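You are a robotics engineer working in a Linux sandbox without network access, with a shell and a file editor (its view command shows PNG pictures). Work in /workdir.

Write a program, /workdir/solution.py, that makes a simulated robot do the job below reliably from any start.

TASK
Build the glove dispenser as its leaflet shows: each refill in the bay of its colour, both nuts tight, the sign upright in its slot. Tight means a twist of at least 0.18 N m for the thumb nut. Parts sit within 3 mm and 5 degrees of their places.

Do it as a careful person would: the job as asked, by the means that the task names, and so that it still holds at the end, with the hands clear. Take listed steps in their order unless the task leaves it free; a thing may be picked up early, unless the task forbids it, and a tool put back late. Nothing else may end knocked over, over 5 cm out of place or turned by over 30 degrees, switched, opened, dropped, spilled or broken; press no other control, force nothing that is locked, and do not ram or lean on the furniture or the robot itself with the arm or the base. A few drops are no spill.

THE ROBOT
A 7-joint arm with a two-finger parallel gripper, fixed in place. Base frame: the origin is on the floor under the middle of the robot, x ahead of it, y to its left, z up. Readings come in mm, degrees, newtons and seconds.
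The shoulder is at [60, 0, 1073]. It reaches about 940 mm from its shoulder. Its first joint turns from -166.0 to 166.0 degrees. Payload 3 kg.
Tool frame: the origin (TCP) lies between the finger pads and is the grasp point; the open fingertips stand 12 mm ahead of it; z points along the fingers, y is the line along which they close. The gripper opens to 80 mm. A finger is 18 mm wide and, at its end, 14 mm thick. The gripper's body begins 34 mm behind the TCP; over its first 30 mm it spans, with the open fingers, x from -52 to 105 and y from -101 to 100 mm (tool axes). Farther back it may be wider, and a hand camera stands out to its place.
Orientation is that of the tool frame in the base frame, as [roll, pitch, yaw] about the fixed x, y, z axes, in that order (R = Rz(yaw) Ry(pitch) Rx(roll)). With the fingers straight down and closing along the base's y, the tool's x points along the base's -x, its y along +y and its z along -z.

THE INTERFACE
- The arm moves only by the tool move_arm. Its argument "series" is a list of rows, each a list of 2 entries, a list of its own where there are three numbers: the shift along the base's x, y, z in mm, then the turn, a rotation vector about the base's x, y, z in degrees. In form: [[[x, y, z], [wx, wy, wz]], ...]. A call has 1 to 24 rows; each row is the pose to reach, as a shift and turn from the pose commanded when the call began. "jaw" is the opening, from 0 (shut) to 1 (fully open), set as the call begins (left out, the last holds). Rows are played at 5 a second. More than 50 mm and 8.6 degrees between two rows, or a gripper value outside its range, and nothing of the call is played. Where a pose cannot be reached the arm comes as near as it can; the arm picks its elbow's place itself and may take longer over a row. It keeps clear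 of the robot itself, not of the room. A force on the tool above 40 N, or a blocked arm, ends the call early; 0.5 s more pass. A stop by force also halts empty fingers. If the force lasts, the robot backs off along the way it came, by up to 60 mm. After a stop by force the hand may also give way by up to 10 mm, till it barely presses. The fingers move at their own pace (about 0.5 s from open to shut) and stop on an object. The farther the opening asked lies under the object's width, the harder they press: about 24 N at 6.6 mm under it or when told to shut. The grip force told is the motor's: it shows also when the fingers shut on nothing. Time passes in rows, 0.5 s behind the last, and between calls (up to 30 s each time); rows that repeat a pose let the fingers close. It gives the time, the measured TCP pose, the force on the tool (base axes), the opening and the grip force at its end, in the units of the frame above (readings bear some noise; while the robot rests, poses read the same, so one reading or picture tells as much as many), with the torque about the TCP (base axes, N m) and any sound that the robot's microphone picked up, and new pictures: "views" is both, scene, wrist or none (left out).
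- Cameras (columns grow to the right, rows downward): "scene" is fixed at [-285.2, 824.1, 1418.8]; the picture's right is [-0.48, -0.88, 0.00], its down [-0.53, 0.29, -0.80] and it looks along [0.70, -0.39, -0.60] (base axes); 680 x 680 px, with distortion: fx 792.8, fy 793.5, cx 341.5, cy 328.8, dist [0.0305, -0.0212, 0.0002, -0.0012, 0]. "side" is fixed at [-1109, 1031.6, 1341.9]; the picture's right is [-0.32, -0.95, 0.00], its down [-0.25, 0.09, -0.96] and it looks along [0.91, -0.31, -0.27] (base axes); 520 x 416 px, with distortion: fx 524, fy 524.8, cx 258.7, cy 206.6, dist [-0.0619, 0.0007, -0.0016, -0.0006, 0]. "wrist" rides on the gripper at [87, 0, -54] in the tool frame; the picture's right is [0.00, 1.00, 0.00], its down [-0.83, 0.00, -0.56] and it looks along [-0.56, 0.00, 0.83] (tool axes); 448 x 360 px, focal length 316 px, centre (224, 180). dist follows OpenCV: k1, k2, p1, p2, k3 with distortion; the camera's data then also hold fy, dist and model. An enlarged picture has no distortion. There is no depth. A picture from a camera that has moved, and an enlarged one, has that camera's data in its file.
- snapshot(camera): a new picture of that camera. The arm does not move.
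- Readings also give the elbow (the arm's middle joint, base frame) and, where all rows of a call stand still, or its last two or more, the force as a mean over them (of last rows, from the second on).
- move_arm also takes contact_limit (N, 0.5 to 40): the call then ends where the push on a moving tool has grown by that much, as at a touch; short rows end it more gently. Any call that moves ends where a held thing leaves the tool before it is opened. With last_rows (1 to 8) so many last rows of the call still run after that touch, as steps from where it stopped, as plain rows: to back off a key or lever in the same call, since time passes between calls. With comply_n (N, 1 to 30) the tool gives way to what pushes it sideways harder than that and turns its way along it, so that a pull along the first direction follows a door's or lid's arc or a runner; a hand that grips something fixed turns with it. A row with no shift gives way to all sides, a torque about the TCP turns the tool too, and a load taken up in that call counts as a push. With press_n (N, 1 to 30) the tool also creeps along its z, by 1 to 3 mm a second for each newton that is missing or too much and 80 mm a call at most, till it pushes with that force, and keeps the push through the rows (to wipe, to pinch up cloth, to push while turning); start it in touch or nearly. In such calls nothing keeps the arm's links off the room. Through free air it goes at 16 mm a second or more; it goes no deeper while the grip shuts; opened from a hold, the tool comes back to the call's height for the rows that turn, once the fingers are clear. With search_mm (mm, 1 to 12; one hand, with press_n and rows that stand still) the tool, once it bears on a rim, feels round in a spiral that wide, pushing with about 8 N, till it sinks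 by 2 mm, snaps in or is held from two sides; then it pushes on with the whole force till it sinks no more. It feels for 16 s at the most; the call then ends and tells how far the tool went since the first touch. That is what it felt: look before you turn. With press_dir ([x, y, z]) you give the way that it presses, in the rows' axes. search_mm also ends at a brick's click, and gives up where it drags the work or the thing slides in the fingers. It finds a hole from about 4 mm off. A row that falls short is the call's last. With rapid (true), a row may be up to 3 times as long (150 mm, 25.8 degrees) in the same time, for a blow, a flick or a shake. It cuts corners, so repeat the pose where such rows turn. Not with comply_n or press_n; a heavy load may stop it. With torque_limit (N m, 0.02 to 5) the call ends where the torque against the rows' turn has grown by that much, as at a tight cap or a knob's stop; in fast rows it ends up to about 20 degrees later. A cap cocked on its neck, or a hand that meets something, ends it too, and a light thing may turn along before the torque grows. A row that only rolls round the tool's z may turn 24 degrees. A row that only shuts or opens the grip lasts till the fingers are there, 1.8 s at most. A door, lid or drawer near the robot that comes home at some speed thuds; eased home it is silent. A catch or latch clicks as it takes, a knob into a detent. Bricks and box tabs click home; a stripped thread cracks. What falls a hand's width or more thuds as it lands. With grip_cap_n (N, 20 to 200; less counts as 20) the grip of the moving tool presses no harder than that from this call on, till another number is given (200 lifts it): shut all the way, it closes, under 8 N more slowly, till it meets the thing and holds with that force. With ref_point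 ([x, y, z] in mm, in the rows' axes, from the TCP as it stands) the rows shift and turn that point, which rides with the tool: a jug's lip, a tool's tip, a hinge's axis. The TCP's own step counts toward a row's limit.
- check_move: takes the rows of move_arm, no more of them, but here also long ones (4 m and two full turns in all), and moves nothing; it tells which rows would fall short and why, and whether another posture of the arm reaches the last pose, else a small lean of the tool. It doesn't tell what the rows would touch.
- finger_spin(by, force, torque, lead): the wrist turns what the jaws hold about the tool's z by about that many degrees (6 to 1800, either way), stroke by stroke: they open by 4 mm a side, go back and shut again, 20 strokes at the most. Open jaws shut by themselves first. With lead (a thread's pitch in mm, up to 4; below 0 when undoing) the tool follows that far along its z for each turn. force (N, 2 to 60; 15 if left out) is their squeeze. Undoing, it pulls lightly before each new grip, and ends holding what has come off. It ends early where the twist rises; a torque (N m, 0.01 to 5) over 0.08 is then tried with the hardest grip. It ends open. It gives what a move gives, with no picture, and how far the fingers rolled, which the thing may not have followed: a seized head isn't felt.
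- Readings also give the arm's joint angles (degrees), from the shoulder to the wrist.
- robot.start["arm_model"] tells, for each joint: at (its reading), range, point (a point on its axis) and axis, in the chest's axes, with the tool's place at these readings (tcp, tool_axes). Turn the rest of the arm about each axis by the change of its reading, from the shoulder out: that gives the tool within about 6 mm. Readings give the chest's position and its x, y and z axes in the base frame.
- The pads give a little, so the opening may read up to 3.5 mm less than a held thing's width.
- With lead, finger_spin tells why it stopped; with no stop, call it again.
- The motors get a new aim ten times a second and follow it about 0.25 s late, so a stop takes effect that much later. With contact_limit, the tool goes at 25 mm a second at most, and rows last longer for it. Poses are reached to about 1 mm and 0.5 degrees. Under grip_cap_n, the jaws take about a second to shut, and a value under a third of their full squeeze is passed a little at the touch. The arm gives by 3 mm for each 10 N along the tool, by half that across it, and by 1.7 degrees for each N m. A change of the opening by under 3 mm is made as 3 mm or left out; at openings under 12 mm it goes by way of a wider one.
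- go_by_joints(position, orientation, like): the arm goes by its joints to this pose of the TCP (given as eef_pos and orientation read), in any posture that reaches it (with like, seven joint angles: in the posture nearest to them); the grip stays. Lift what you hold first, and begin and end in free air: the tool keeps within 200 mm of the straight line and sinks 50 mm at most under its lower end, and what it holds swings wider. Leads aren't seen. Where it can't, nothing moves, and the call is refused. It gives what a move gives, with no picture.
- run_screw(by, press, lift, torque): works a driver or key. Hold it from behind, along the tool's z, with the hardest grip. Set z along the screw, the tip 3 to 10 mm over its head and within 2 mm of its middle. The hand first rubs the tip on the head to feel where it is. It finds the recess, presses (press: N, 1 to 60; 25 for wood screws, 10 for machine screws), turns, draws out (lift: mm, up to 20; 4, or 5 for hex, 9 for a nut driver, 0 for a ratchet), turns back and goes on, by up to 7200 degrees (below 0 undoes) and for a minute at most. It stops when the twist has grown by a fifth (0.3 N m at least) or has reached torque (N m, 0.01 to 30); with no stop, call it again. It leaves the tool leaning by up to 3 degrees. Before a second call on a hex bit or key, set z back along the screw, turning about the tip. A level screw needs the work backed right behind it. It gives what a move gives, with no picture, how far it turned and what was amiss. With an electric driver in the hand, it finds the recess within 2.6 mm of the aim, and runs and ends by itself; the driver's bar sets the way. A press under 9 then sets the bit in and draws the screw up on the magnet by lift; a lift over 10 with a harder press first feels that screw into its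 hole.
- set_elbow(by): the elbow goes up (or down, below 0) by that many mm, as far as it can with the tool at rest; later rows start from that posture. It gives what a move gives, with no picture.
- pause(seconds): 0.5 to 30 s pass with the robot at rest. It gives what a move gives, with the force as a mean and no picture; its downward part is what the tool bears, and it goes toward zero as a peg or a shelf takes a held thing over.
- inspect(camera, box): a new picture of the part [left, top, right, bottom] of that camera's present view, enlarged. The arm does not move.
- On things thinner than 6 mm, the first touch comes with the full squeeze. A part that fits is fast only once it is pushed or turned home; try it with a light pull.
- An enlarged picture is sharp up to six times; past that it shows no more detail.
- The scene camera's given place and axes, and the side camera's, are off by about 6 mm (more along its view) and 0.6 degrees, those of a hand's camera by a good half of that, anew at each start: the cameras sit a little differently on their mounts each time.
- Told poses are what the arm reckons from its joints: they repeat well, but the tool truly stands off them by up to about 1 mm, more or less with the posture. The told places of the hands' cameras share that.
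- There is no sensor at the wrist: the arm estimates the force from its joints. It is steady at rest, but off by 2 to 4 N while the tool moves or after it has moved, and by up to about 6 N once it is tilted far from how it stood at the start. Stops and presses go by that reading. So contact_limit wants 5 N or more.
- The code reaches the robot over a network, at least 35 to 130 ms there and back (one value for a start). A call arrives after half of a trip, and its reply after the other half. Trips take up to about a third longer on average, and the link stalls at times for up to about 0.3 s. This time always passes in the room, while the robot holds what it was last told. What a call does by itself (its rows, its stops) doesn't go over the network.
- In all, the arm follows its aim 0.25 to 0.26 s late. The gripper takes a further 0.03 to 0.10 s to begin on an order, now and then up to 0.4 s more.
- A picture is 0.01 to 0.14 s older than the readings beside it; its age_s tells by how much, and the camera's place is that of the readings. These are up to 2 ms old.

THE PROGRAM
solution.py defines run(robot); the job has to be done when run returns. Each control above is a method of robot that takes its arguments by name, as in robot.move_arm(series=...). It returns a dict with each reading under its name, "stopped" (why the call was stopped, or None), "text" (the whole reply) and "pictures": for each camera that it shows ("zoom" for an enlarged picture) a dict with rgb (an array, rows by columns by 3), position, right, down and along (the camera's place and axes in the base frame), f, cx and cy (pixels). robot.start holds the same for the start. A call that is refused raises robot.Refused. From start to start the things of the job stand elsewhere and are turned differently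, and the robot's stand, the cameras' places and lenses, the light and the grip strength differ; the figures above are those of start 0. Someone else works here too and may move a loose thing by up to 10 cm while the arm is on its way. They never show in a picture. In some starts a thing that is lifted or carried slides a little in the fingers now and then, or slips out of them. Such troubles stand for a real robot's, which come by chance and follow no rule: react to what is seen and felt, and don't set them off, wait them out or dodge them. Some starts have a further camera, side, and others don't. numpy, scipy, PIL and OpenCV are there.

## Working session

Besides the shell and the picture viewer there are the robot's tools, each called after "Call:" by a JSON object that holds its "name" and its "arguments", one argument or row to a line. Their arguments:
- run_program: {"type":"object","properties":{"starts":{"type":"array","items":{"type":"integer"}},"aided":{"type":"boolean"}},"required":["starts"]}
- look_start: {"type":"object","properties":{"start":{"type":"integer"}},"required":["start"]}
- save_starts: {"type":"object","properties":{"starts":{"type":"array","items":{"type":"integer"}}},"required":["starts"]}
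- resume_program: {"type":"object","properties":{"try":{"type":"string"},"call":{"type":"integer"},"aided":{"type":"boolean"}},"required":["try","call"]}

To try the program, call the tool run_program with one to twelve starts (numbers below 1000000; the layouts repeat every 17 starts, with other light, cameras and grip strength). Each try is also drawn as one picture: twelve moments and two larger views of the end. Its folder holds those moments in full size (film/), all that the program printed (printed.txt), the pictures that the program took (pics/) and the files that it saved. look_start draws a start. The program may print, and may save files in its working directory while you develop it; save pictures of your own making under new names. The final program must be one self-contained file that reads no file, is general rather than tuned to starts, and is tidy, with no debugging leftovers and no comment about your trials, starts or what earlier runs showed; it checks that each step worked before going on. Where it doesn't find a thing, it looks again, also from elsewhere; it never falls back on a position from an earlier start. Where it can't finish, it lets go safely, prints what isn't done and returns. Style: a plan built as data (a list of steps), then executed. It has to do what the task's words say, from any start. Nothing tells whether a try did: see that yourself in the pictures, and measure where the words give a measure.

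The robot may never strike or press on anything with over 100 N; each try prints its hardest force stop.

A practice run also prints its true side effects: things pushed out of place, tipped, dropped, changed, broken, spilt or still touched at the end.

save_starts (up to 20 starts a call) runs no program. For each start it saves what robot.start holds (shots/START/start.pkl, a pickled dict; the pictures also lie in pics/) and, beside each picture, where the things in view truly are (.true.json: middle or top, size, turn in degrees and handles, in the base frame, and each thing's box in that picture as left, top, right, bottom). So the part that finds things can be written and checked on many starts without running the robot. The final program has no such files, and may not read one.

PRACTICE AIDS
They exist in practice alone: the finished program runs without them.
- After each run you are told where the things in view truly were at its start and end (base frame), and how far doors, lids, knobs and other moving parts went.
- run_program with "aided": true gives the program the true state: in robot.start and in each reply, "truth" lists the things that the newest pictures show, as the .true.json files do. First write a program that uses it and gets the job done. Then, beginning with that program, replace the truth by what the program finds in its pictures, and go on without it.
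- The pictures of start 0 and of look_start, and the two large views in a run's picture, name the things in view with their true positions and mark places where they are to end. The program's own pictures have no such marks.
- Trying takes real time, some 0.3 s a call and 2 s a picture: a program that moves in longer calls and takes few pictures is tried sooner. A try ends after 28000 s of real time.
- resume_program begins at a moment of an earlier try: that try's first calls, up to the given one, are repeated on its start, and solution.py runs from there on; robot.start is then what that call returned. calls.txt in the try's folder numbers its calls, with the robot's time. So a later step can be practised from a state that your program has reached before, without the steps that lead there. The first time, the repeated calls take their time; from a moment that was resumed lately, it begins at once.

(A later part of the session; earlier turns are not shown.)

```bash
cd /workdir && cat dev/src/f_bench.py
```

```text
# ---------------------------------------------------------------- looking at the bench

SURE = 0.7      # the share of a thing's edges that a picture must bear out
ROAM = 430      # how far from the base the hand may go for a look


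class Bench:
    """What is known of the things on the table, and the looks that keep it up to date."""

    def __init__(self, arm, start):
        self.arm, self.park = arm, arm.pose
        self.lens = inverse(arm.pose) @ Picture(start["pictures"]["wrist"]).told
        self.mount = np.eye(4)
        self.base = self.base_shape = self.colours = None
        self.parts = [Part(kind) for kind in KIT]

    @property
    def table(self):
        return self.base[2, 3] - PLATE_HEIGHT if self.base is not None else self.arm.shoulder[2] - 300

    @property
    def held(self):
        return next((part for part in self.parts if part.grip is not None), None)

    @property
    def safe_height(self):
        """The least height of the TCP at which the hand and its load pass over everything."""
        part = self.held
        return self.table + 160 + (FINGER_TIP if part is None else carry(part.grip, part.kind.foot)[2] + 5)

    def boxes(self, without=None, base=True, fitted=True):
        """Solid boxes of the things whose places are known."""
        known = [part for part in self.parts
                 if part.pose is not None and part is not without and (fitted or part.seat is None)]
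        return [box for part in known for box in part.boxes()] + (boxes_of(self.base_shape, self.base) if base else [])

    def picture(self, data):
        return Picture(data, self.mount, [(self.arm.pose @ pose, half) for pose, half in finger_boxes(self.arm.gap)])

    def snap(self):
        self.arm.rest()
        if self.held:
            self.held.pose = self.arm.pose @ self.held.grip
        return self.picture(self.arm.ask("snapshot", camera="wrist")["pictures"]["wrist"])

    def zoom(self, whole, points, margin):
        """An enlarged picture of the part of the present view that holds the points."""
        pixels = np.clip(whole.project(np.array(points))[0], 0, whole.size)
        half = whole.size / 2 * np.clip(((np.ptp(pixels, axis=0) + 2 * margin) / whole.size).max(), 1 / 6, 0.8)
        middle = np.clip((pixels.min(0) + pixels.max(0)) / 2, half, whole.size - half)
        box = [int(value) for value in np.r_[middle - half, middle + half]]
        return self.picture(self.arm.ask("inspect", camera="wrist", box=box)["pictures"]["zoom"])

    def travel(self, goal):
        """Go up, across and down to the goal. An empty hand opens on the way."""
        arm, safe = self.arm, self.safe_height
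        options = {} if self.held else {"jaw": 1.0}
        if np.linalg.norm(difference(arm.pose, goal)[:2]) > 15 or apart(arm.pose, goal)[1] > 10:
            if arm.pose[2, 3] < safe - 3:
                arm.move(at_height(arm.pose, safe), step=30)
            if goal[2, 3] < safe - 3:
                arm.move(at_height(goal, safe), **options)
        arm.move(goal, **options)

    def view_pose(self, target, side, distance, tilt):
        """The tool's pose for a look at the target. The side turns the camera round it, from the robot's side."""
        built_in = np.degrees(np.arccos(self.lens[2, 2]))
        tool = hand_pose(NONE, self.arm.azimuth(target) + 180 + side, tilt - built_in)
        camera = tool @ self.lens
        return shift(*(target - camera[:3, 2] * distance - camera[:3, 3])) @ tool

    def look_at(self, target, side, distance, tilt):
        """Take a picture from the view asked for, or from the nearest one that the arm reaches with ease."""
        if side is None:
            side = wrap(heading_of(self.arm.pose) - self.arm.azimuth(target) - 180)
        options = [(self.view_pose(target, side * share, distance, tilt + more), 3 * (1 - share) + more / 15)
                   for share in (1, 0.85, 0.7, 0.5, 0) for more in (0, 6, 12, 18, 24, 30)]
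        tool = min(options, key=lambda option: self.arm.strain(option[0]) + option[1])[0]
        if self.base is not None:
            out = difference(self.base, tool)[:3] * [1, 1, 0]
            tool = shift(*(unit(out) * min(0, ROAM - np.linalg.norm(out)))) @ tool
        self.travel(at_height(tool, max(tool[2, 3], self.safe_height)))
        return self.snap()

    def around(self, point, swing, radius):
        """The point of the table at a radius from the shoulder, swung round it from the given point."""
        return carry(turn(Z, self.arm.azimuth(point) + swing), X * radius) + [*self.arm.shoulder[:2], self.table]

    # the base

    def assembly(self, colours):
        """The shape of the base with all that has been fitted to it."""
        shape = base_shape(colours)
        for part in self.parts:
            if part.seat is not None:
                shape.add(part.kind.shape, part.seat)
        return shape

    def place_base(self, pose):
        self.base = pose
        for part in self.parts:
            if part.seat is not None:
                part.pose = pose @ part.seat

    def spot_base(self, picture):
        """Seek the base in a picture, by its labels and near its last place. Gives its fit, or None."""
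        guesses = [guess for guess in label_rows(picture) if self.colours in (None, guess[1])]
        guesses += [(pose, self.colours) for pose in near(self.base, 8)] if self.base is not None else []
        boxes = boxes_of(self.held.kind.shape, self.arm.pose @ self.held.grip) if self.held else []
        fits = [(fit_shape([picture], self.assembly(colours), pose, (20, 20, 30, 2, 2, 10), boxes, (6, *RADII)), colours)
                for pose, colours in guesses]
        fit, colours = max(fits, key=lambda entry: entry[0].score, default=(Fit(None), None))
        if fit.support < SURE or fit.seen < 0.25:
            return None
        self.colours, self.base_shape = colours, base_shape(colours)
        self.place_base(level(fit.pose))
        return fit

    def find_base(self):
        """Look for the base with the scene camera; failing that, with the hand camera from several places."""
        self.travel(self.park)
        scene = Picture(self.arm.ask("snapshot", camera="scene")["pictures"]["scene"])
        if self.spot_base(scene):
            return
        aim = scene.eye + scene.camera[:3, 2] * (self.table - scene.eye[2]) / scene.camera[2, 2]
        for swing, radius in itertools.product((0, 18, -18, 36, -36), (620, 460)):
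            target = self.around(aim if self.base is None else self.base[:3, 3], swing, radius)
            if self.spot_base(self.look_at(target, 0, 440, 24)):
                return
        raise BaseMoved("the base is nowhere to be seen")

    def follow_base(self):
        """Find the base again after it has been moved."""
        height = self.base[2, 3]
        self.find_base()
        self.place_base(at_height(self.base, height))
        for side in (0, 60, -60):
            if self.spot_base(self.look_at(self.base[:3, 3], side, 380, 34)):
                self.place_base(at_height(self.base, height))
                return
        raise BaseMoved("the base does not show clearly")

    def calibrate(self):
        """Find how the hand camera sits, from looks at the base from all sides and at the fingers."""
        sightings = []
        for side, tilt in ((-85, 30), (0, 46), (0, 10), (80, 26), (165, 19)):
            picture = self.look_at(self.base[:3, 3], side, 310, tilt)
            if fit := self.spot_base(picture):
                sightings.append((picture, fit, np.diag([0.6, 0.6, 0.6, 0.06, 0.06, 0.06]) ** 2, None))
        if len(sightings) < 3:
            raise BaseMoved("the base did not show clearly from all sides")
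        self.solve_mount(sightings)
        whole, tool = self.snap(), self.arm.pose
        pads = [self.zoom(whole, carry(tool, [[9, side * (self.arm.gap / 2 + 7), 0]]), 45) for side in (1, -1)]
        for pad in pads:
            pad.fingers = []
        fit = best_fit(pads, finger_shape(self.arm.gap), [tool @ shift(z=back) for back in (0, 2, -2, 4, -4)],
                       (2, 2, 2, 0.02, 0.02, 0.02), [], 1, (2, 1.2, 0.7, 0.4, 0.3))
        if fit.support > 0.8:
            self.solve_mount(sightings + [(pads[0], fit, np.diag([0.6, 0.6, 0.4, 9, 9, 9]) ** 2, tool)])

    def solve_mount(self, sightings):
        """Sightings are a picture, a fit, its further uncertainty and the thing's pose if that is known."""
        weights = [np.linalg.cholesky(np.linalg.inv(np.linalg.inv(fit.information) + noise)).T
                   for _, fit, noise, _ in sightings]

        def residuals(values):
            mount, base = from_twist(values[:6]), level(self.base) @ from_twist(values[6:])
            errors = [weight @ difference(picture.told @ mount @ inverse(picture.camera) @ fit.pose,
                                          base if known is None else known)
                      for (picture, fit, _, known), weight in zip(sightings, weights)]
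            return np.concatenate(errors + [values[:6] / [4, 4, 8, 0.4, 0.4, 0.4], values[9:11] / 0.3])

        solution = least_squares(residuals, np.zeros(12))
        if abs(solution.fun).max() > 8:
            raise Trouble("the looks at the base disagree")
        self.mount, self.base = from_twist(solution.x[:6]), level(self.base) @ from_twist(solution.x[6:])

    def refit_base(self, pictures, in_front=()):
        """Bring the base's pose up to date, as the camera sees it from here."""
        fit = best_fit(pictures, self.assembly(self.colours), near(self.base, 4), (1.5, 1.5, 0.7, 0.05, 0.05, 0.3),
                       self.boxes(base=False, fitted=False) + list(in_front), 0.8, (3, 2, 1.2, 0.8, 0.6))
        if fit.support < 0.6:
            raise BaseMoved("the base is not where it was")
        self.place_base(fit.pose)

    def refine_base(self, close_up):
        """Shift the base's pose so that it is right for the spot that an enlarged picture shows."""
        fit = fit_shape([close_up], self.base_shape, self.base, (1, 1, 0.4, 0.01, 0.01, 0.01), self.boxes(base=False),
                        (1.2, 0.8, 0.5, 0.4))
        if fit.support > SURE:
            self.place_base(fit.pose)

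    # the parts in their seats

    def seen_in_seat(self, part, seat, picture):
        """The part's shift and turn from its seat if the picture shows it there, or else None."""
        kind, pose = part.kind, self.base @ seat
        guesses = [pose @ shift(*kind.foot) @ turn(Y, lean) @ shift(*-kind.foot) for lean in kind.leans]
        slack = (1.5, 1.5, 1.5, 1, 1, 0.01 if kind.round else 1)
        fit = best_fit([picture], kind.shape, guesses, slack, self.boxes(without=part), 0.9)
        distance, angle = apart(fit.pose @ shift(*kind.foot), pose @ shift(*kind.foot))
        clear = fit.support > (0.3 if kind is NUT else 0.6)     # a black nut hardly stands out from a dark table
        if clear and fit.colour > 0.4 and fit.seen > 0.15 and distance < 3.5 and angle < 4.3:
            return to_twist(inverse(pose) @ fit.pose)
        return None

    def book(self, part, seat):
        part.seat, part.pose = seat, self.base @ seat

    def check_seat(self, part, seat, sides=(None, 50, -50)):
        """Look at a seat, from several sides if need be, and book the part as fitted if it sits there."""
        for side in sides:
            picture = self.look_at(carry(self.base @ seat, -part.kind.foot), side, 240, 24)
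            self.refit_base([picture], boxes_of(part.kind.shape, self.base @ seat))
            off = self.seen_in_seat(part, seat, picture)
            if off is not None:
                self.book(part, seat @ from_twist(off * [1, 1, 0, 0, part.kind is SIGN, 1]))
                return True
        return False

    def check_all(self):
        """Make sure that every part is still in its seat."""
        unseen = list(self.parts)
        for side in (0, 70, -70, 35, -35):
            picture = self.look_at(carry(self.base, Z * 60), side, 320, 30)
            self.refit_base([picture])
            unseen = [part for part in unseen if self.seen_in_seat(part, part.seat, picture) is None]
            if not unseen:
                return
        raise Trouble("not seen in place: " + ", ".join(part.kind.name for part in unseen))

    # the loose parts

    def see_loose(self, part):
        """Make sure that a part still stands where it was, and bring its pose up to date."""
        pictures = [self.snap()]
        if part.kind.round:
            pictures.append(self.zoom(pictures[0], [part.pose[:3, 3]], 60))
        slack = {NUT: (4, 4, 1.5, 0.5, 0.5, 0.01), SIGN: (4, 4, 0.1, 0.1, 1, 4)}.get(part.kind, (4, 4, 1.5, 0.5, 0.5, 4))
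        fit = best_fit(pictures, part.kind.shape, near(part.pose, 4), slack, self.boxes(without=part), 0.85,
                       axes=part.pose[:3, :3])
        if fit.support < (0.58 if part.kind in (NUT, SIGN) else SURE) or fit.colour < 0.45:
            raise (Trouble if part.seat is None else BaseMoved)(f"the {part.kind.name} is not where it was")
        part.pose = fit.pose

    def spot_part(self, part, picture, middle, reach):
        """Seek a part within reach of a point of the table, where no other thing is known to be."""
        kind, boxes = part.kind, self.boxes(without=part)
        rest = shift(z=self.table + TRAY_FLOOR) @ shift(*-kind.foot)
        fits = [fit_shape([picture], kind.shape, guess, (10, 10, 2, 0.5, 0.5, 0.01 if kind.round else 10), boxes)
                for guess in search_picture(picture, kind.shape, rest, middle, reach, 1 if kind.round else 180, 6)]
        fits = [fit for fit in fits if fit.support > SURE and fit.colour > 0.75 and fit.seen > 0.6
                and clearance(Part(kind, fit.pose).boxes(), boxes) > -3]
        part.pose = max(fits, key=lambda fit: fit.score, default=Fit(None)).pose

    def missing(self):
        return [part for part in self.parts if part.pose is None]

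    def views(self):
        """Targets, sides and distances for looks at where missing parts last were, and over the table."""
        middle = self.base[:3, 3]
        radius = np.linalg.norm((middle - self.arm.shoulder)[:2])
        for side in (0, 70, -70):
            for part in self.parts:
                if part.pose is None and part.last is not None:
                    yield np.r_[part.last[:2, 3], self.table], side, 400
            for further, swing in itertools.product((60, 190, -90), (30, -30, 0)):
                yield self.around(middle, swing * 620 / max(radius, 500), radius + further), side, 440

    def confirm(self, part, side):
        """A drawing on the leaflet may pass for a nut from one side, but not from two."""
        place = part.pose[:3, 3]
        for other in (side + 45, side - 45):
            self.spot_part(part, self.look_at(place, other, 400, 22), place, 6)
            if part.pose is not None:
                return

    def survey(self):
        """Look over the table until all the parts are found."""
        for target, side, distance in self.views():
            sought = self.missing()
            if not sought:
                return
            picture = self.look_at(target, side, distance, 20)
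            for part in sought:
                self.spot_part(part, picture, target, 300)
            for nut in (part for part in sought if part.kind is NUT and part.pose is not None):
                self.confirm(nut, side)
        if self.missing():
            raise Trouble("nowhere to be seen: " + ", ".join(part.kind.name for part in self.missing()))
```

```bash
cd /workdir && cat dev/src/g_build.py
```

```text
# ---------------------------------------------------------------- handling the parts

TOUCH = 10      # the push, in N, that ends a part's way down
TWIST = 0.35    # the twist, in N m, that the nuts are given
IN_PAD_PLANE = np.array([1, 0, 1, 0, 1, 0])
PITCHES = (0, 7, 14, 20, 26, -8, -16)
CARRY = 153     # how far over the plate a part's foot is carried
HOVER = 12      # how far over its entry a part is lined up
UNFIT = 10      # the cost of a pose that the hand cannot take


@dataclass
class Grasp:
    tool: np.ndarray = None     # the tool's pose that takes the part
    grip: np.ndarray = None     # the part's pose in the tool's frame
    gap: float = None           # the opening on the way in
    seat: np.ndarray = None     # the part's place on the base, either way round
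    cost: float = UNFIT


class Builder:
    """Takes parts, brings them to their seats and checks the outcome."""

    def __init__(self, robot):
        self.arm = Arm(robot)
        self.bench = Bench(self.arm, robot.start)
        self.seat = None        # the place on the base of the part in hand
        self.blocked = []       # the tool's poses that it could not come down to

    # taking

    def risk(self, tool, gap, obstacles):
        """Zero where the hand has room and reach to spare, UNFIT or more where it does not fit."""
        room = clearance([(tool @ pose, half) for pose, half in body_boxes()], obstacles)
        finger_room = clearance([(tool @ pose, half) for pose, half in finger_boxes(gap)], obstacles)
        return (self.arm.strain(tool) + 4 * max(0, 1 - room / 14) ** 2 + max(0, 1 - finger_room / 5)
                + UNFIT * (room < 2 or finger_room < 0.5))

    def seat_risk(self, kind, seat, grip, obstacles):
        viewing = self.viewing_pose(kind, seat, grip, kind.entry + HOVER)
        return (self.risk(self.bench.base @ seat @ inverse(grip), kind.width + 6, obstacles)
                + min(3, self.arm.strain(viewing) / 2))

    def setbacks(self, tool):
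        """How often the fingers have met something on their way to about this pose."""
        return sum(apart(tool, other)[0] < 10 and abs(tool[:3, 1] @ other[:3, 1]) > 0.8 for other in self.blocked)

    def plan_grasp(self, part, seat):
        """The grasp that suits both the part's present place and its seat."""
        kind, obstacles = part.kind, self.bench.boxes(without=part)
        spins = [turn(Z, angle) for angle in range(0, 360, 10 if kind.round else 180)]
        sides = (0, 6, -6, 12, -12, 18, -18) if kind is BAR else (0,)
        holds = [(0.4 * rank + abs(pitch) / 14,
                  hand_pose((0, offset, kind.shape.half[2] - kind.depth + abs(pitch) / 6), 90, pitch))
                 for rank, offset in enumerate(kind.offsets) for pitch in ((0,) if kind.round else PITCHES)]
        ways = sorted(((3 / extra + abs(side) / 8, side, kind.width + extra + 2 * abs(side))
                       for side in sides for extra in (8, 12, 18)), key=first)
        best = Grasp()
        for awkward, hold in sorted(holds, key=first):
            cost, place = min(((awkward + self.seat_risk(kind, seat @ spin, inverse(hold), obstacles), seat @ spin)
                               for spin in spins), key=first)
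            for (more, side, gap), spin in itertools.product(ways, spins):
                if cost + more < best.cost:
                    tool = level(part.pose) @ spin @ shift(side) @ hold
                    total = cost + more + self.risk(tool, gap, obstacles) + 1.5 * self.setbacks(tool)
                    if total < best.cost:
                        best = Grasp(tool, inverse(hold), gap, place, total)
        return best

    def surround(self, part, seat):
        """Set the open fingers round a part, with looks at it on the way. Gives the grasp."""
        arm, bench, kind = self.arm, self.bench, part.kind
        above = None
        for _ in range(4):
            grasp = self.plan_grasp(part, seat)
            if grasp.tool is None:
                raise Trouble(f"no room to take the {kind.name}")
            if above is not None and np.all(np.array(apart(raised(grasp.tool, 60), above)) < (15, 11)):
                break
            above = raised(grasp.tool, 60)
            bench.travel(above)
            bench.see_loose(part)
        clear = kind.depth + FINGER_TIP + 8
        arm.move(raised(grasp.tool, clear), step=20, jaw=grasp.gap / OPENING)
        hold = inverse(level(part.pose)) @ grasp.tool
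        bench.see_loose(part)
        grasp.tool = level(part.pose) @ hold
        self.come_down(grasp.tool, clear, kind)
        return grasp

    def come_down(self, tool, height, kind):
        """Lower the open fingers round a part, from a height over the tool's pose."""
        self.arm.settle(raised(tool, height), tool[:3, 3] + Z * height)
        if self.arm.slide(tool[2, 3] - self.arm.pose[2, 3], 5, contact_limit=7):
            self.blocked.append(tool)
            raise Trouble(f"the fingers met something on their way round the {kind.name}")

    def take(self, part, seat):
        """Take the part from where it stands, and note its seat, turned the way that suits the grasp."""
        arm, grasp = self.arm, self.surround(part, seat)
        arm.set_jaws(0)
        if not self.holds(part.kind):
            raise Trouble(f"the fingers missed the {part.kind.name}")
        part.grip = from_twist(to_twist(inverse(arm.pose) @ grasp.tool) * IN_PAD_PLANE) @ grasp.grip
        part.last, self.seat = arm.pose @ part.grip, grasp.seat
        if stop := arm.slide(25, 6):
            raise Trouble(stop)

    def holds(self, kind):
        return max(kind.width - 4, kind.width / 2) < self.arm.gap < kind.width + 1.5

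    # bringing to the seat

    def see_load(self, pictures):
        """Bring the held part's pose in the fingers up to date. The sign shows edge-on, which hides how low it hangs."""
        bench, part, tool = self.bench, self.bench.held, self.arm.pose
        sinks = (0,) if part.kind is SIGN else (0, 6, -6)
        slack = (2, 1.5, 2, 0.5, 1.5, 0.01) if part.kind.round else (4, 1.5, max(sinks) / 2 + 0.05, 0.35, 4, 0.25)
        slips = sorted(itertools.product((0, 7, -7), sinks, (0, 6, -6, 12, -12)), key=np.linalg.norm)
        guesses = [tool @ shift(x, 0, z) @ turn(Y, pitch) @ part.grip for x, z, pitch in slips]
        fit = best_fit(pictures, part.kind.shape, guesses, slack, boxes_of(bench.base_shape, bench.base), 0.8,
                       (*RADII, 0.4), tool[:3, :3])
        if fit.support < 0.55 or not self.holds(part.kind):
            raise BadGrip(f"the {part.kind.name} does not sit in the fingers as it should")
        part.grip, part.pose = inverse(tool) @ fit.pose, fit.pose

    def over_seat(self, height):
        """The tool's pose that holds the part at a height over its seat."""
        return self.bench.base @ raised(self.seat, height) @ inverse(self.bench.held.grip)

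    def off_seat(self):
        """The held part's shift and turn from its seat, in the seat's axes."""
        return to_twist(inverse(self.bench.base @ self.seat) @ self.arm.pose @ self.bench.held.grip)

    def entry_point(self, kind, seat, grip):
        """Where the part's end on the camera's side first meets the base."""
        return carry(self.bench.base @ raised(seat, kind.entry), kind.corner(grip))

    def viewing_pose(self, kind, seat, grip, height):
        """Over the seat, but held back or aside so that the camera sees the entry past the part."""
        base, entry = self.bench.base, self.entry_point(kind, seat, grip)
        tool = base @ raised(seat, height) @ inverse(grip)
        if kind is BAR:
            return tool @ shift(y=26 * np.sign((base[:3, 3] - entry) @ tool[:3, 1]))
        camera = tool @ self.bench.lens
        sight, forward = camera[:3, :3] @ [0, -0.46, 1], unit(tool[:3, 0] * [1, 1, 0])
        back = (camera[:3, 3] + sight * (entry[2] - camera[2, 3]) / sight[2] - entry) @ forward
        return shift(*(-np.clip(back, 0, 60 if kind.round else 25) * forward)) @ tool

    def sight(self, height, go):
        """Go to a height over the seat and look at the held part and the base. Gives the close-up of the entry."""
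        arm, bench, part = self.arm, self.bench, self.bench.held
        kind, over = part.kind, self.over_seat(height)
        aside = difference(over, self.viewing_pose(kind, self.seat, part.grip, height))[:3]
        options = [shift(*(aside * share)) @ over for share in (1, 0.8, 0.6, 0.4, 0.2)]
        go(next((pose for pose in options if arm.strain(pose) < UNFIT), over))
        whole, entry, corner = bench.snap(), self.entry_point(kind, self.seat, part.grip), kind.corner(part.grip)
        if kind.round or kind is BAR:
            close, own = bench.zoom(whole, [entry], 45), bench.zoom(whole, [carry(part.pose, corner - kind.foot)], 70)
        else:
            close = own = bench.zoom(whole, [entry, carry(part.pose, corner)], 50)
        self.see_load([whole, own])
        bench.refit_base([whole, close])
        if self.risk(self.over_seat(4), kind.width, bench.boxes(without=part)) >= UNFIT:
            raise BadGrip(f"the hand cannot bring the {kind.name} home with this grip")
        return close

    def gauge(self):
        """Feel how low the sign hangs, by a light touch on the wall of its slot."""
        arm, sign = self.arm, self.bench.held
        self.hover(self.over_seat(SLOT_TOP + 9) @ shift(y=4), SIGN.foot)
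        if not arm.slide(-17, 1, contact_limit=6):
            raise Trouble("the sign misses the wall of its slot")
        sign.grip = shift(z=self.off_seat()[2] - SLOT_TOP + 1) @ sign.grip
        arm.slide(HOVER, 3)

    def line_up(self):
        """Bring the held part near its entry, by looks from two heights."""
        kind = self.bench.held.kind
        self.sight(CARRY - carry(self.seat, kind.foot)[2], self.bench.travel)
        if kind is SIGN:
            self.gauge()
        self.bench.refine_base(self.sight(kind.entry + HOVER, self.arm.move))

    def hover(self, goal, point):
        """Come down to a pose just over the entry, with the given point of the held part true to its place."""
        arm = self.arm
        arm.move(raised(goal, 5), step=15, swing=3)
        arm.slide(goal[2, 3] - arm.pose[2, 3], 4)
        arm.settle(goal, carry(goal @ self.bench.held.grip, point))

    def lower(self, push):
        """Lower the held part until it bears, slowly near its seat."""
        for end, step in ((6, 4), (-3, 1.5)):
            height = self.off_seat()[2]
            if height > end + 2 and self.arm.slide(end - height, step, contact_limit=push):
                return

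    def set_in(self):
        """Lower the held part squarely."""
        kind = self.bench.held.kind
        self.hover(self.over_seat(kind.entry + 4), kind.foot)
        if not self.arm.slide(-9, 2, contact_limit=TOUCH):
            self.lower(TOUCH)

    def tip_in(self):
        """Wiggle one corner of the held part between the walls, push it to their end, and bring the other end down."""
        part = self.bench.held
        corner, entry = part.kind.corner(part.grip), part.kind.entry
        end = np.sign(corner[1])

        def tipped(across, along, height, tilt=3.0):
            pose = shift(across, end * along, height) @ shift(*corner) @ turn(X, -end * tilt) @ shift(*-corner)
            return self.bench.base @ self.seat @ pose @ inverse(part.grip)

        start = tipped(0, -2.5, entry + 2)
        wiggle = [tipped(2 * np.sin(k * np.pi / 4), -2.5, entry + 2 - k / 4) for k in range(1, 25)]
        finish = [tipped(0, along, entry - 4) for along in (-1.5, -0.5, 0.5, 1.5, 2, 2)]
        finish += [tipped(0, 2, height) for height in np.linspace(entry - 5, 3, 6)]
        finish += [tipped(0, 2 * share, 3, 3 * share) for share in (0.8, 0.6, 0.4, 0.2, 0)]
        self.hover(start, corner)
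        for origin, poses in ((start, wiggle), (wiggle[-1], finish)):
            if self.arm.play([difference(origin, pose) for pose in poses], contact_limit=1.2 * TOUCH):
                return
        self.lower(TOUCH)

    def feel_round(self):
        self.arm.play([np.zeros(6)] * 5, press_n=10, search_mm=3, press_dir=[0, 0, -1])

    def straighten(self, height):
        """Set the held part true about the point where it has entered: a cheek's stud, or the middle of its foot."""
        arm, part = self.arm, self.bench.held
        pivot = part.kind.foot + Z * min(part.kind.entry - height, 2 * part.kind.shape.half[2]) / 2
        pivot = carry(part.grip, pivot + Y * STUD_Y * self.seat[1, 1] * (part.kind is CHEEK))
        goal = self.over_seat(height + 2)
        goal = shift(*(carry(arm.pose, pivot) - carry(goal, pivot))[:2]) @ goal
        arm.move(goal, step=3, swing=1)
        arm.settle(goal, carry(goal, pivot))

    def insert(self):
        """Bring the held part into its seat. Where it catches on a stud, feel round; where it jams, set it true."""
        arm, bench, part = self.arm, self.bench, self.bench.held
        kind, jam = part.kind, np.inf
        if kind is SIGN or part.caught and not kind.drilled:
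            self.tip_in()
        else:
            self.set_in()
        for _ in range(6):
            whole = bench.snap()
            self.see_load([whole, bench.zoom(whole, [arm.pose[:3, 3]], 70)] if kind.round else [whole])
            off = self.off_seat()
            aside, height, tilt = np.linalg.norm(off[:2]), off[2], abs(off[3]) * (not kind.round)
            highest = height + kind.mark * np.radians(tilt)
            if height > -3.5 and highest < (4.5 if kind.drilled else kind.entry - 5) and aside < 7:
                return
            entered = highest < kind.entry - 3
            if not kind.drilled or highest < 4.5 or tilt > 8 or not entered and (aside > 2.5 or tilt > 2):
                break
            if entered and height < jam - 2:
                jam = height
                self.straighten(height)
                self.lower(1.5 * TOUCH)
            else:
                self.feel_round()
        part.caught = True
        raise Trouble(f"the {kind.name} does not go into its place")

    def open_round(self, kind):
        """Open in two steps, so that the fingers neither swing out against a neighbour nor flick the sign over."""
        arm = self.arm
        if kind is SIGN:
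            arm.set_jaws(SIGN.width + 3.5)
            arm.note(arm.ask("pause", seconds=1.5))
        else:
            arm.set_jaws(arm.gap - 1)
        arm.set_jaws(kind.width + kind.leeway)

    def let_go(self):
        arm, part = self.arm, self.bench.held
        if arm.force[2] > 5:
            arm.slide(0.3 * (arm.force[2] - 3), 1)
        part.pose, part.grip = arm.pose @ part.grip, None
        self.open_round(part.kind)

    def put_back(self):
        """Set the held part down where it was taken from."""
        arm, part = self.arm, self.bench.held
        tool = level(part.last) @ inverse(part.grip)
        self.bench.travel(raised(tool, 25))
        arm.settle(raised(tool, 25), carry(part.last, part.kind.foot) + Z * 25)
        arm.slide(-35, 2, contact_limit=TOUCH)
        if part.kind is SIGN and arm.pose[2, 3] > tool[2, 3] + 5:
            self.feel_round()
        self.let_go()

    def fit(self, place):
        """Bring a part to the named place, and make sure that it sits there."""
        bench = self.bench
        kind, seat = places(bench.colours)[place]
        if not bench.held:
            loose = [part for part in bench.parts if part.kind is kind and part.seat is None]
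            for part in loose:
                if part.pose is None and apart(part.last, bench.base @ seat)[0] < 130 and bench.check_seat(part, seat):
                    return
            bench.survey()
            self.take(min(loose, key=lambda part: self.plan_grasp(part, seat).cost), seat)
        part = bench.held
        self.line_up()
        self.insert()
        self.let_go()
        if kind is NUT:
            bench.book(part, self.seat)
            return
        part.forget()
        self.arm.slide(40, 8)
        if not bench.check_seat(part, self.seat):
            raise Trouble(f"the {kind.name} does not sit in its place")

    def steady(self, place):
        """The slot lets the sign lean. If it does, stand it upright between the nearly shut fingers."""
        arm, bench = self.arm, self.bench
        sign, seat = next(part for part in bench.parts if part.kind is SIGN), places(bench.colours)[place][1]
        for _ in range(3):
            if not bench.check_seat(sign, seat, (50, -50, 0)):
                raise Trouble("the sign does not sit in its place")
            if apart(sign.seat, seat)[1] < 1.7:
                return
            sign.pose = bench.base @ seat
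            tool = self.plan_grasp(sign, seat).tool
            if tool is None:
                raise Trouble("no room to reach the sign")
            bench.travel(raised(tool, 40))
            self.come_down(tool, 40, SIGN)
            self.open_round(SIGN)
            arm.slide(40, 8)
        raise Trouble("the sign does not stay upright")

    # the nuts

    def follow_nut(self, nut, home):
        """Keep the open fingers level with a nut on its stud. Gives the nut's height over its home."""
        arm, bench = self.arm, self.bench
        bench.see_loose(nut)
        point = carry(nut.pose, -NUT.foot - Z * NUT.depth)
        if np.linalg.norm((point - arm.pose[:3, 3])[:2]) < 3.5:
            point[:2] = arm.pose[:2, 3]
        tool = hand_pose(point, heading_of(arm.pose))
        arm.move(tool, step=5)
        arm.settle(tool, point)
        height = (inverse(bench.base @ home) @ nut.pose)[2, 3]
        nut.seat = raised(home, height)
        return height

    def stands_fast(self):
        """Turn a nut on with the hardest grip. Once it stands fast, its facets ripple through the pads."""
        arm = self.arm
        arm.set_jaws(0)
        gaps = []
        for angle in (55, 7, 7, 7, 7, 7, 7, 7):
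            arm.move(arm.pose @ turn(Z, angle))
            gaps.append(arm.gap)
        arm.set_jaws(NUT.width + NUT.leeway)
        return np.diff(gaps).max() > 0.15 and np.diff(gaps).min() < -0.15

    def tighten(self, place):
        """Spin the nut at the named place down its stud until it takes the full twist."""
        arm, bench = self.arm, self.bench
        home = raised(places(bench.colours)[place][1], -THREAD)
        nut = next(part for part in bench.parts if part.seat is not None and apart(part.seat, home)[0] < 12)
        if apart(arm.pose, nut.pose)[0] > 20:
            self.surround(nut, nut.seat)
        height, risen = np.inf, None
        for _ in range(8):
            arm.set_jaws(NUT.width + NUT.leeway)
            arm.unwind(150)
            before, height = height, self.follow_nut(nut, home)
            if height < (2 if risen or height > before - 0.4 else 0.6):
                if self.stands_fast():
                    break
                arm.unwind(150)
            start = arm.pose[2, 3]
            turns = float(np.clip(height + 0.8, 0.5, 5))
            risen = arm.note(arm.ask("finger_spin", by=round(360 * turns), force=60, torque=TWIST, lead=1.0))
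            nut.pose = raised(nut.pose, arm.pose[2, 3] - start)
        else:
            raise Trouble("the thumb nut does not come tight")
        arm.slide(40, 8)
        if not bench.check_seat(nut, home):
            raise Trouble("the thumb nut does not sit in its place")

    # the other steps

    def find(self, thing):
        {"base": self.bench.find_base, "parts": self.bench.survey}[thing]()

    def calibrate(self, _):
        self.bench.calibrate()

    def check(self, _):
        self.bench.check_all()

    def withdraw(self, _):
        self.bench.travel(self.bench.park)

    def get_clear(self):
        """Take stock of what the fingers hold, and rise over everything."""
        arm, bench, part = self.arm, self.bench, self.bench.held
        arm.rest()
        if part and not self.holds(part.kind):
            part.pose, part.grip = arm.pose @ part.grip, None
        if not bench.held:
            if arm.reply["finger_force"] > 5:
                arm.set_jaws(arm.gap + 12)
            arm.unwind(10)
        arm.slide(max(5, bench.safe_height - arm.pose[2, 3]), 8)

    def recover(self, trouble):
        """Make ready for another attempt at a step."""
        bench = self.bench
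        self.get_clear()
        if bench.held and isinstance(trouble, BadGrip):
            self.put_back()
            self.get_clear()
        if not bench.held:
            for part in bench.parts:
                if part.seat is None:
                    part.forget()
        if bench.base is not None and isinstance(trouble, BaseMoved):
            bench.follow_base()

    def give_up(self):
        """Put down what is held and get the hand out of the way."""
        for _ in range(ATTEMPTS):
            with contextlib.suppress(Trouble):
                self.get_clear()
                if self.bench.held:
                    self.put_back()
                    self.get_clear()
                return
```

```bash
cd /workdir && cat dev/src/h_plan.py dev/dbg.py dev/build.py dev/hist.py dev/ov.sh dev/ed.py
```

```text
# ---------------------------------------------------------------- the plan

ATTEMPTS = 8


@dataclass(frozen=True)
class Step:
    action: str     # a method of Builder
    thing: str

    def __str__(self):
        return f"{self.action} the {self.thing}"


PLAN = [
    Step("find", "base"),
    Step("calibrate", "hand camera"),
    Step("find", "parts"),
    Step("fit", "left cheek"),
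    Step("fit", "right cheek"),
    Step("fit", "blue refill"),
    Step("fit", "green refill"),
    Step("fit", "orange refill"),
    Step("fit", "keeper bar"),
    Step("fit", "left thumb nut"),
    Step("tighten", "left thumb nut"),
    Step("fit", "right thumb nut"),
    Step("tighten", "right thumb nut"),
    Step("fit", "sign"),
    Step("steady", "sign"),
    Step("check", "dispenser"),
    Step("withdraw", "hand"),
]


def carry_out(builder, step):
    """Attempt a step until it works. Gives the last trouble if it never does, or else None."""
    trouble = None
    for _ in range(ATTEMPTS):
        try:
            if trouble:
                builder.recover(trouble)
            getattr(builder, step.action)(step.thing)
            return None
        except Trouble as new:
            trouble = new
    return trouble


def run(robot):
    builder = Builder(robot)
    for number, step in enumerate(PLAN):
        if trouble := carry_out(builder, step):
            builder.give_up()
            print(f"Could not {step}: {trouble}.")
            print("Not done:", "; ".join(map(str, PLAN[number:])))
            return
    print("The dispenser is built.")
import sys, pickle, traceback, time as _time
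np.set_printoptions(precision=2, suppress=True, linewidth=220)
LOG = []; STATES = {}; CUR = {}
class Spy:
    def __init__(self, robot):
        self._r = robot; self.start = robot.start; self.Refused = robot.Refused; self.n = 0; self.truth = {}; CUR["spy"] = self
    def __getattr__(self, name):
        def call(**kw):
            r = getattr(self._r, name)(**kw); self.n += 1
            if r.get("truth"): CUR["truth"] = r["truth"]
            for t in r.get("truth") or []:
                if not all(k in t for k in ("centre", "yaw", "tilt")): continue
                old = self.truth.setdefault(t["name"], [])
                if not any(np.linalg.norm(np.subtract(t["centre"], o["centre"])) < 1.9 and abs(wrap(t["yaw"] - o["yaw"])) < 1.9 and abs(t["tilt"] - o["tilt"]) < 1.9 for o in old):
                    old.append(t); print("   TRUE", t["name"], t["centre"], t["yaw"], t["tilt"])
            if "eef_pos" in r and name not in ("snapshot", "inspect"):
                o = {k: (round(float(v), 2) if isinstance(v, float) else v) for k, v in kw.items() if k != "series"}
                s = kw.get("series")
                print(f"  #{self.n} t{r['time_s']:.0f} {name[:6]} {len(s) if s else ''} {s[-1] if s else ''} {o or ''} -> {r['eef_pos']} F{r['contact_force']} g{r['finger_gap']}/{r['finger_force']} q7 {r['joint angles'][6]} ez {r['elbow'][2]:.0f} {r['stopped'] or ''}")
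                if r["stopped"] or name not in ("move_arm", "pause") or "sound" in r["text"] or "hear" in r["text"]: print("     TEXT", " | ".join(l for l in r["text"].splitlines() if not l.startswith(("time_s", "eef_pos", "orient", "contact_f", "finger_g", "finger_f", "joint", "elbow", "chest", "truth"))))
            return r
        return call
_fit_shape = fit_shape
def overlay(pic, shape, pose, boxes):
    k = 1.4
    im = cv2.resize((255 * (np.clip(pic.image[..., ::-1], 0, 255) / 255.) ** .7).astype(np.uint8), None, fx=k, fy=k, interpolation=cv2.INTER_CUBIC)
    m = Matches(pic, shape, pose, boxes, 0.6)
    if m.count:
        for u, ok in zip(pic.project(carry(pose, m.local))[0], m.near * m.firmness):
            cv2.circle(im, tuple((((u + .5) * k - .5) * 8).astype(int).tolist()), 7, (0, 255, 0) if ok > .5 else (0, 0, 255), -1, cv2.LINE_AA, 3)
    return im
def fit_shape(pictures, shape, guess, slack, boxes=(), *a, **kw):
    f = _fit_shape(pictures, shape, guess, slack, boxes, *a, **kw); CUR["fits"] = CUR.get("fits", 0) + 1
    who = sys._getframe(1).f_code.co_name
    if who in ("refine_base",): show(f, who, 1, pictures, shape, guess, boxes)
    return f
def show(f, who, tries, pictures, shape, guess, boxes):
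    n = len(LOG); LOG.append(0)
    print(f" FIT{n} {who} x{tries} sup {f.support:.2f} col {f.colour:.2f} seen {f.seen:.2f} moved {to_twist(inverse(guess) @ f.pose)} at {f.pose[:3, 3]} yaw {bearing(f.pose[:3, 0]):.2f} pics {[getattr(p, 'n', None) for p in pictures]}")
    cv2.imwrite(f"fit{n:03d}.jpg", np.hstack([overlay(p, shape, f.pose, boxes) for p in pictures]))
    be = CUR["builder"].bench
    STATES[n] = dict(who=who, pics=[(getattr(p, "n", None), p.camera, p.fingers) for p in pictures], tool=be.arm.pose, gap=be.arm.gap, mount=be.mount, base=be.base, colours=be.colours, seat=CUR["builder"].seat,
                     parts=[(p.kind.name, p.pose, p.last, p.grip, p.seat) for p in be.parts], guess=guess, result=f.pose, truth=CUR.get('truth'))
_best_fit = best_fit
def best_fit(pictures, shape, guesses, slack, boxes, *a, **kw):
    CUR["fits"] = 0
    f = _best_fit(pictures, shape, guesses, slack, boxes, *a, **kw)
    show(f, sys._getframe(1).f_code.co_name, CUR["fits"] - 1, pictures, shape, guesses[0], boxes)
    return f
_picture = Bench.picture
def _numbered(self, data):
    p = _picture(self, data); p.n = CUR["spy"].n; return p
Bench.picture = _numbered
_init = Builder.__init__
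def _binit(self, robot):
    _init(self, robot); CUR["builder"] = self
Builder.__init__ = _binit
def _trace(cls, name):
    fn = getattr(cls, name)
    def w(self, *a, **k):
        if name not in ("plan_grasp", "off_seat", "spot_base", "seen_in_seat"): print(f"> {name}", *[x if isinstance(x, str) else x.name if isinstance(x, Kind) else x.kind.name for x in a if isinstance(x, (Kind, Part, str))])
        try:
            r = fn(self, *a, **k)
        except Trouble as e:
            if not hasattr(e, "told"): print(f"! {name}: {type(e).__name__} {e}"); e.told = 1
            raise
        if name == "plan_grasp": print(f" GRASP {a[0].kind.name} cost {r.cost:.2f}", "" if r.tool is None else f"gap {r.gap} grip {to_twist(inverse(r.grip))[:3]} pitch {np.degrees(np.arccos(min(1,-r.tool[2,2]))):.0f} posture {np.array(self.arm.posture(r.tool))} {np.array(self.arm.posture(self.bench.base @ r.seat @ inverse(r.grip)))}")
        if name == "off_seat": print(" OFF", r)
        if name == "spot_base": print(" SPOT", r and (round(r.support, 2), round(r.seen, 2), r.pose[:3, 3], round(bearing(r.pose[:3, 0]), 2)))
        if name == "seen_in_seat": print(" SEAT", a[0].kind.name, r)
        if name in ("follow_nut", "stands_fast"): print(" HEIGHT", name, r)
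        if name == "confirm": print(" CONFIRM", None if a[0].pose is None else a[0].pose[:3, 3])
        if name == "calibrate" and cls is Bench: print(" MOUNT", to_twist(self.mount), "BASE", self.base[:3, 3], bearing(self.base[:3, 0]))
        if name == "survey": print(" PARTS", [(p.kind.name, None if p.pose is None else np.round(p.pose[:3, 3], 1).tolist()) for p in self.parts if p.seat is None])
        return r
    setattr(cls, name, w)
for _n in "find_base follow_base calibrate confirm spot_base seen_in_seat check_seat check_all survey".split(): _trace(Bench, _n)
for _n in "plan_grasp surround take line_up tip_in feel_round straighten insert off_seat let_go put_back steady gauge fit follow_nut stands_fast tighten withdraw recover give_up".split(): _trace(Builder, _n)
_run = run
def run(robot):
    print("wall", _time.strftime("%H:%M:%S"))
    try:
        _run(Spy(robot))
    except Exception:
        print(traceback.format_exc()[-700:])
    pickle.dump(STATES, open("states.pkl", "wb"))
    print("cpu", _time.process_time(), "wall", _time.strftime("%H:%M:%S")); print(("\u200b" * 1) + " " * 2600)
import sys,glob
parts=sorted(glob.glob('/workdir/dev/src/*.py'))
src=''.join(open(p).read() for p in parts)
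for extra in sys.argv[1:]: src+='\n\n'+open(extra).read()
open('/workdir/solution.py','w').write(src)
open('/workdir/dev/sol.py','w').write(''.join(open(p).read() for p in parts))
import sys,glob,json,re,pickle; sys.path.insert(0,'/workdir/dev')
import sol
from sol import *
np.set_printoptions(precision=2,suppress=True,linewidth=200)
class Run:
    def __init__(s,name):
        s.dir=f'/workdir/runs/{name}'; s.states=pickle.load(open(s.dir+'/states.pkl','rb'))
        calls=[int(l.split()[0]) for l in open(s.dir+'/calls.txt') if 'snapshot' in l or 'inspect' in l]
        files=sorted((f for f in glob.glob(s.dir+'/pics/*.png') if '/000_' not in f),key=lambda f:int(f.split('/')[-1].split('_')[0]))
        s.files=dict(zip(calls,files)); s.log=open(s.dir+'/printed.txt').read().splitlines()
        s.info={}; cur=''; phase=''; true={}
        for l in s.log:
            if l.startswith('> fit '): cur=l[6:]
            if l.startswith('> '): phase=l[2:].split()[0]
            m=re.match(r'\s+TRUE (.*?) \[(.*?)\] (\S+) (\S+)',l)
            if m: true[m[1]]=(np.array(m[2].split(','),float),float(m[3]),float(m[4]))
            m=re.match(r' FIT(\d+) ',l)
            if m: s.info[int(m[1])]=dict(cur=cur,phase=phase,true=dict(true),line=l)
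    def data(s,n):
        f=s.files[n]; d=json.load(open(f[:-3]+'json')); d['rgb']=cv2.imread(f)[...,::-1].copy(); return d
    def pics(s,k):
        out=[]
        for n,cam,fing in s.states[k]['pics']:
            p=Picture(s.data(n),fingers=fing); p.camera=cam; out.append(p)
        return out
    def builder(s,k):
        st=s.states[k]; start=pickle.load(open('/workdir/shots/0/start.pkl','rb'))
        b=Builder(type('R',(),dict(start=start))()); be=b.bench
        b.arm.pose=st['tool']; b.arm.gap=st['gap']; be.mount=st['mount']; be.base=st['base']; be.colours=st['colours']; be.base_shape=base_shape(be.colours); b.seat=st['seat']
        for p,(n,pose,last,grip,seat) in zip(be.parts,st['parts']): p.pose,p.last,p.grip,p.seat=pose,last,grip,seat
        return b
def overlay(pic, shape, pose, boxes, k=1.4):
    im = cv2.resize((255 * (np.clip(pic.image[..., ::-1], 0, 255) / 255.) ** .7).astype(np.uint8), None, fx=k, fy=k, interpolation=cv2.INTER_CUBIC)
    m = Matches(pic, shape, pose, boxes, 0.6)
    if m.count:
        for u, ok in zip(pic.project(carry(pose, m.local))[0], m.near * m.firmness):
            cv2.circle(im, tuple((((u + .5) * k - .5) * 8).astype(int).tolist()), 7, (0, 255, 0) if ok > .5 else (0, 0, 255), -1, cv2.LINE_AA, 3)
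    return im
#!/bin/bash
for d in /workdir/runs/$1_start*; do echo "== $(basename $d): $(grep -v '^\s*$' $d/printed.txt | sed 's/  */ /g' | grep -E '^!|^> (feel|straighten|put_back|give|follow_base|make_room|shove)|Could|built|Error|CONFIRM None|passed its limit.*$' | grep -v TEXT | sed 's/^ #\([0-9]*\) .*passed its limit.*/STOP#\1/; s/Trouble //; s/; the commanded.*//' | cut -c1-90 | uniq -c | sed 's/^ *1 //; s/^ *//' | head -${2:-14} | tr '\n' '|')"; done
D,K,B,G,H,V,S,A=[f'/workdir/dev/src/{n}.py' for n in ('d_arm','e_kit','f_bench','g_build','h_plan','c_vision','b_shapes','a_geometry')]
def sub(path, old, new):
    s=open(path).read()
    assert s.count(old)==1, (path, old, s.count(old))
    open(path,'w').write(s.replace(old,new))
def between(path, a, b, new):
    s=open(path).read(); i=s.index(a); j=s.index(b,i) if b else len(s)
    open(path,'w').write(s[:i]+new+s[j:])
```

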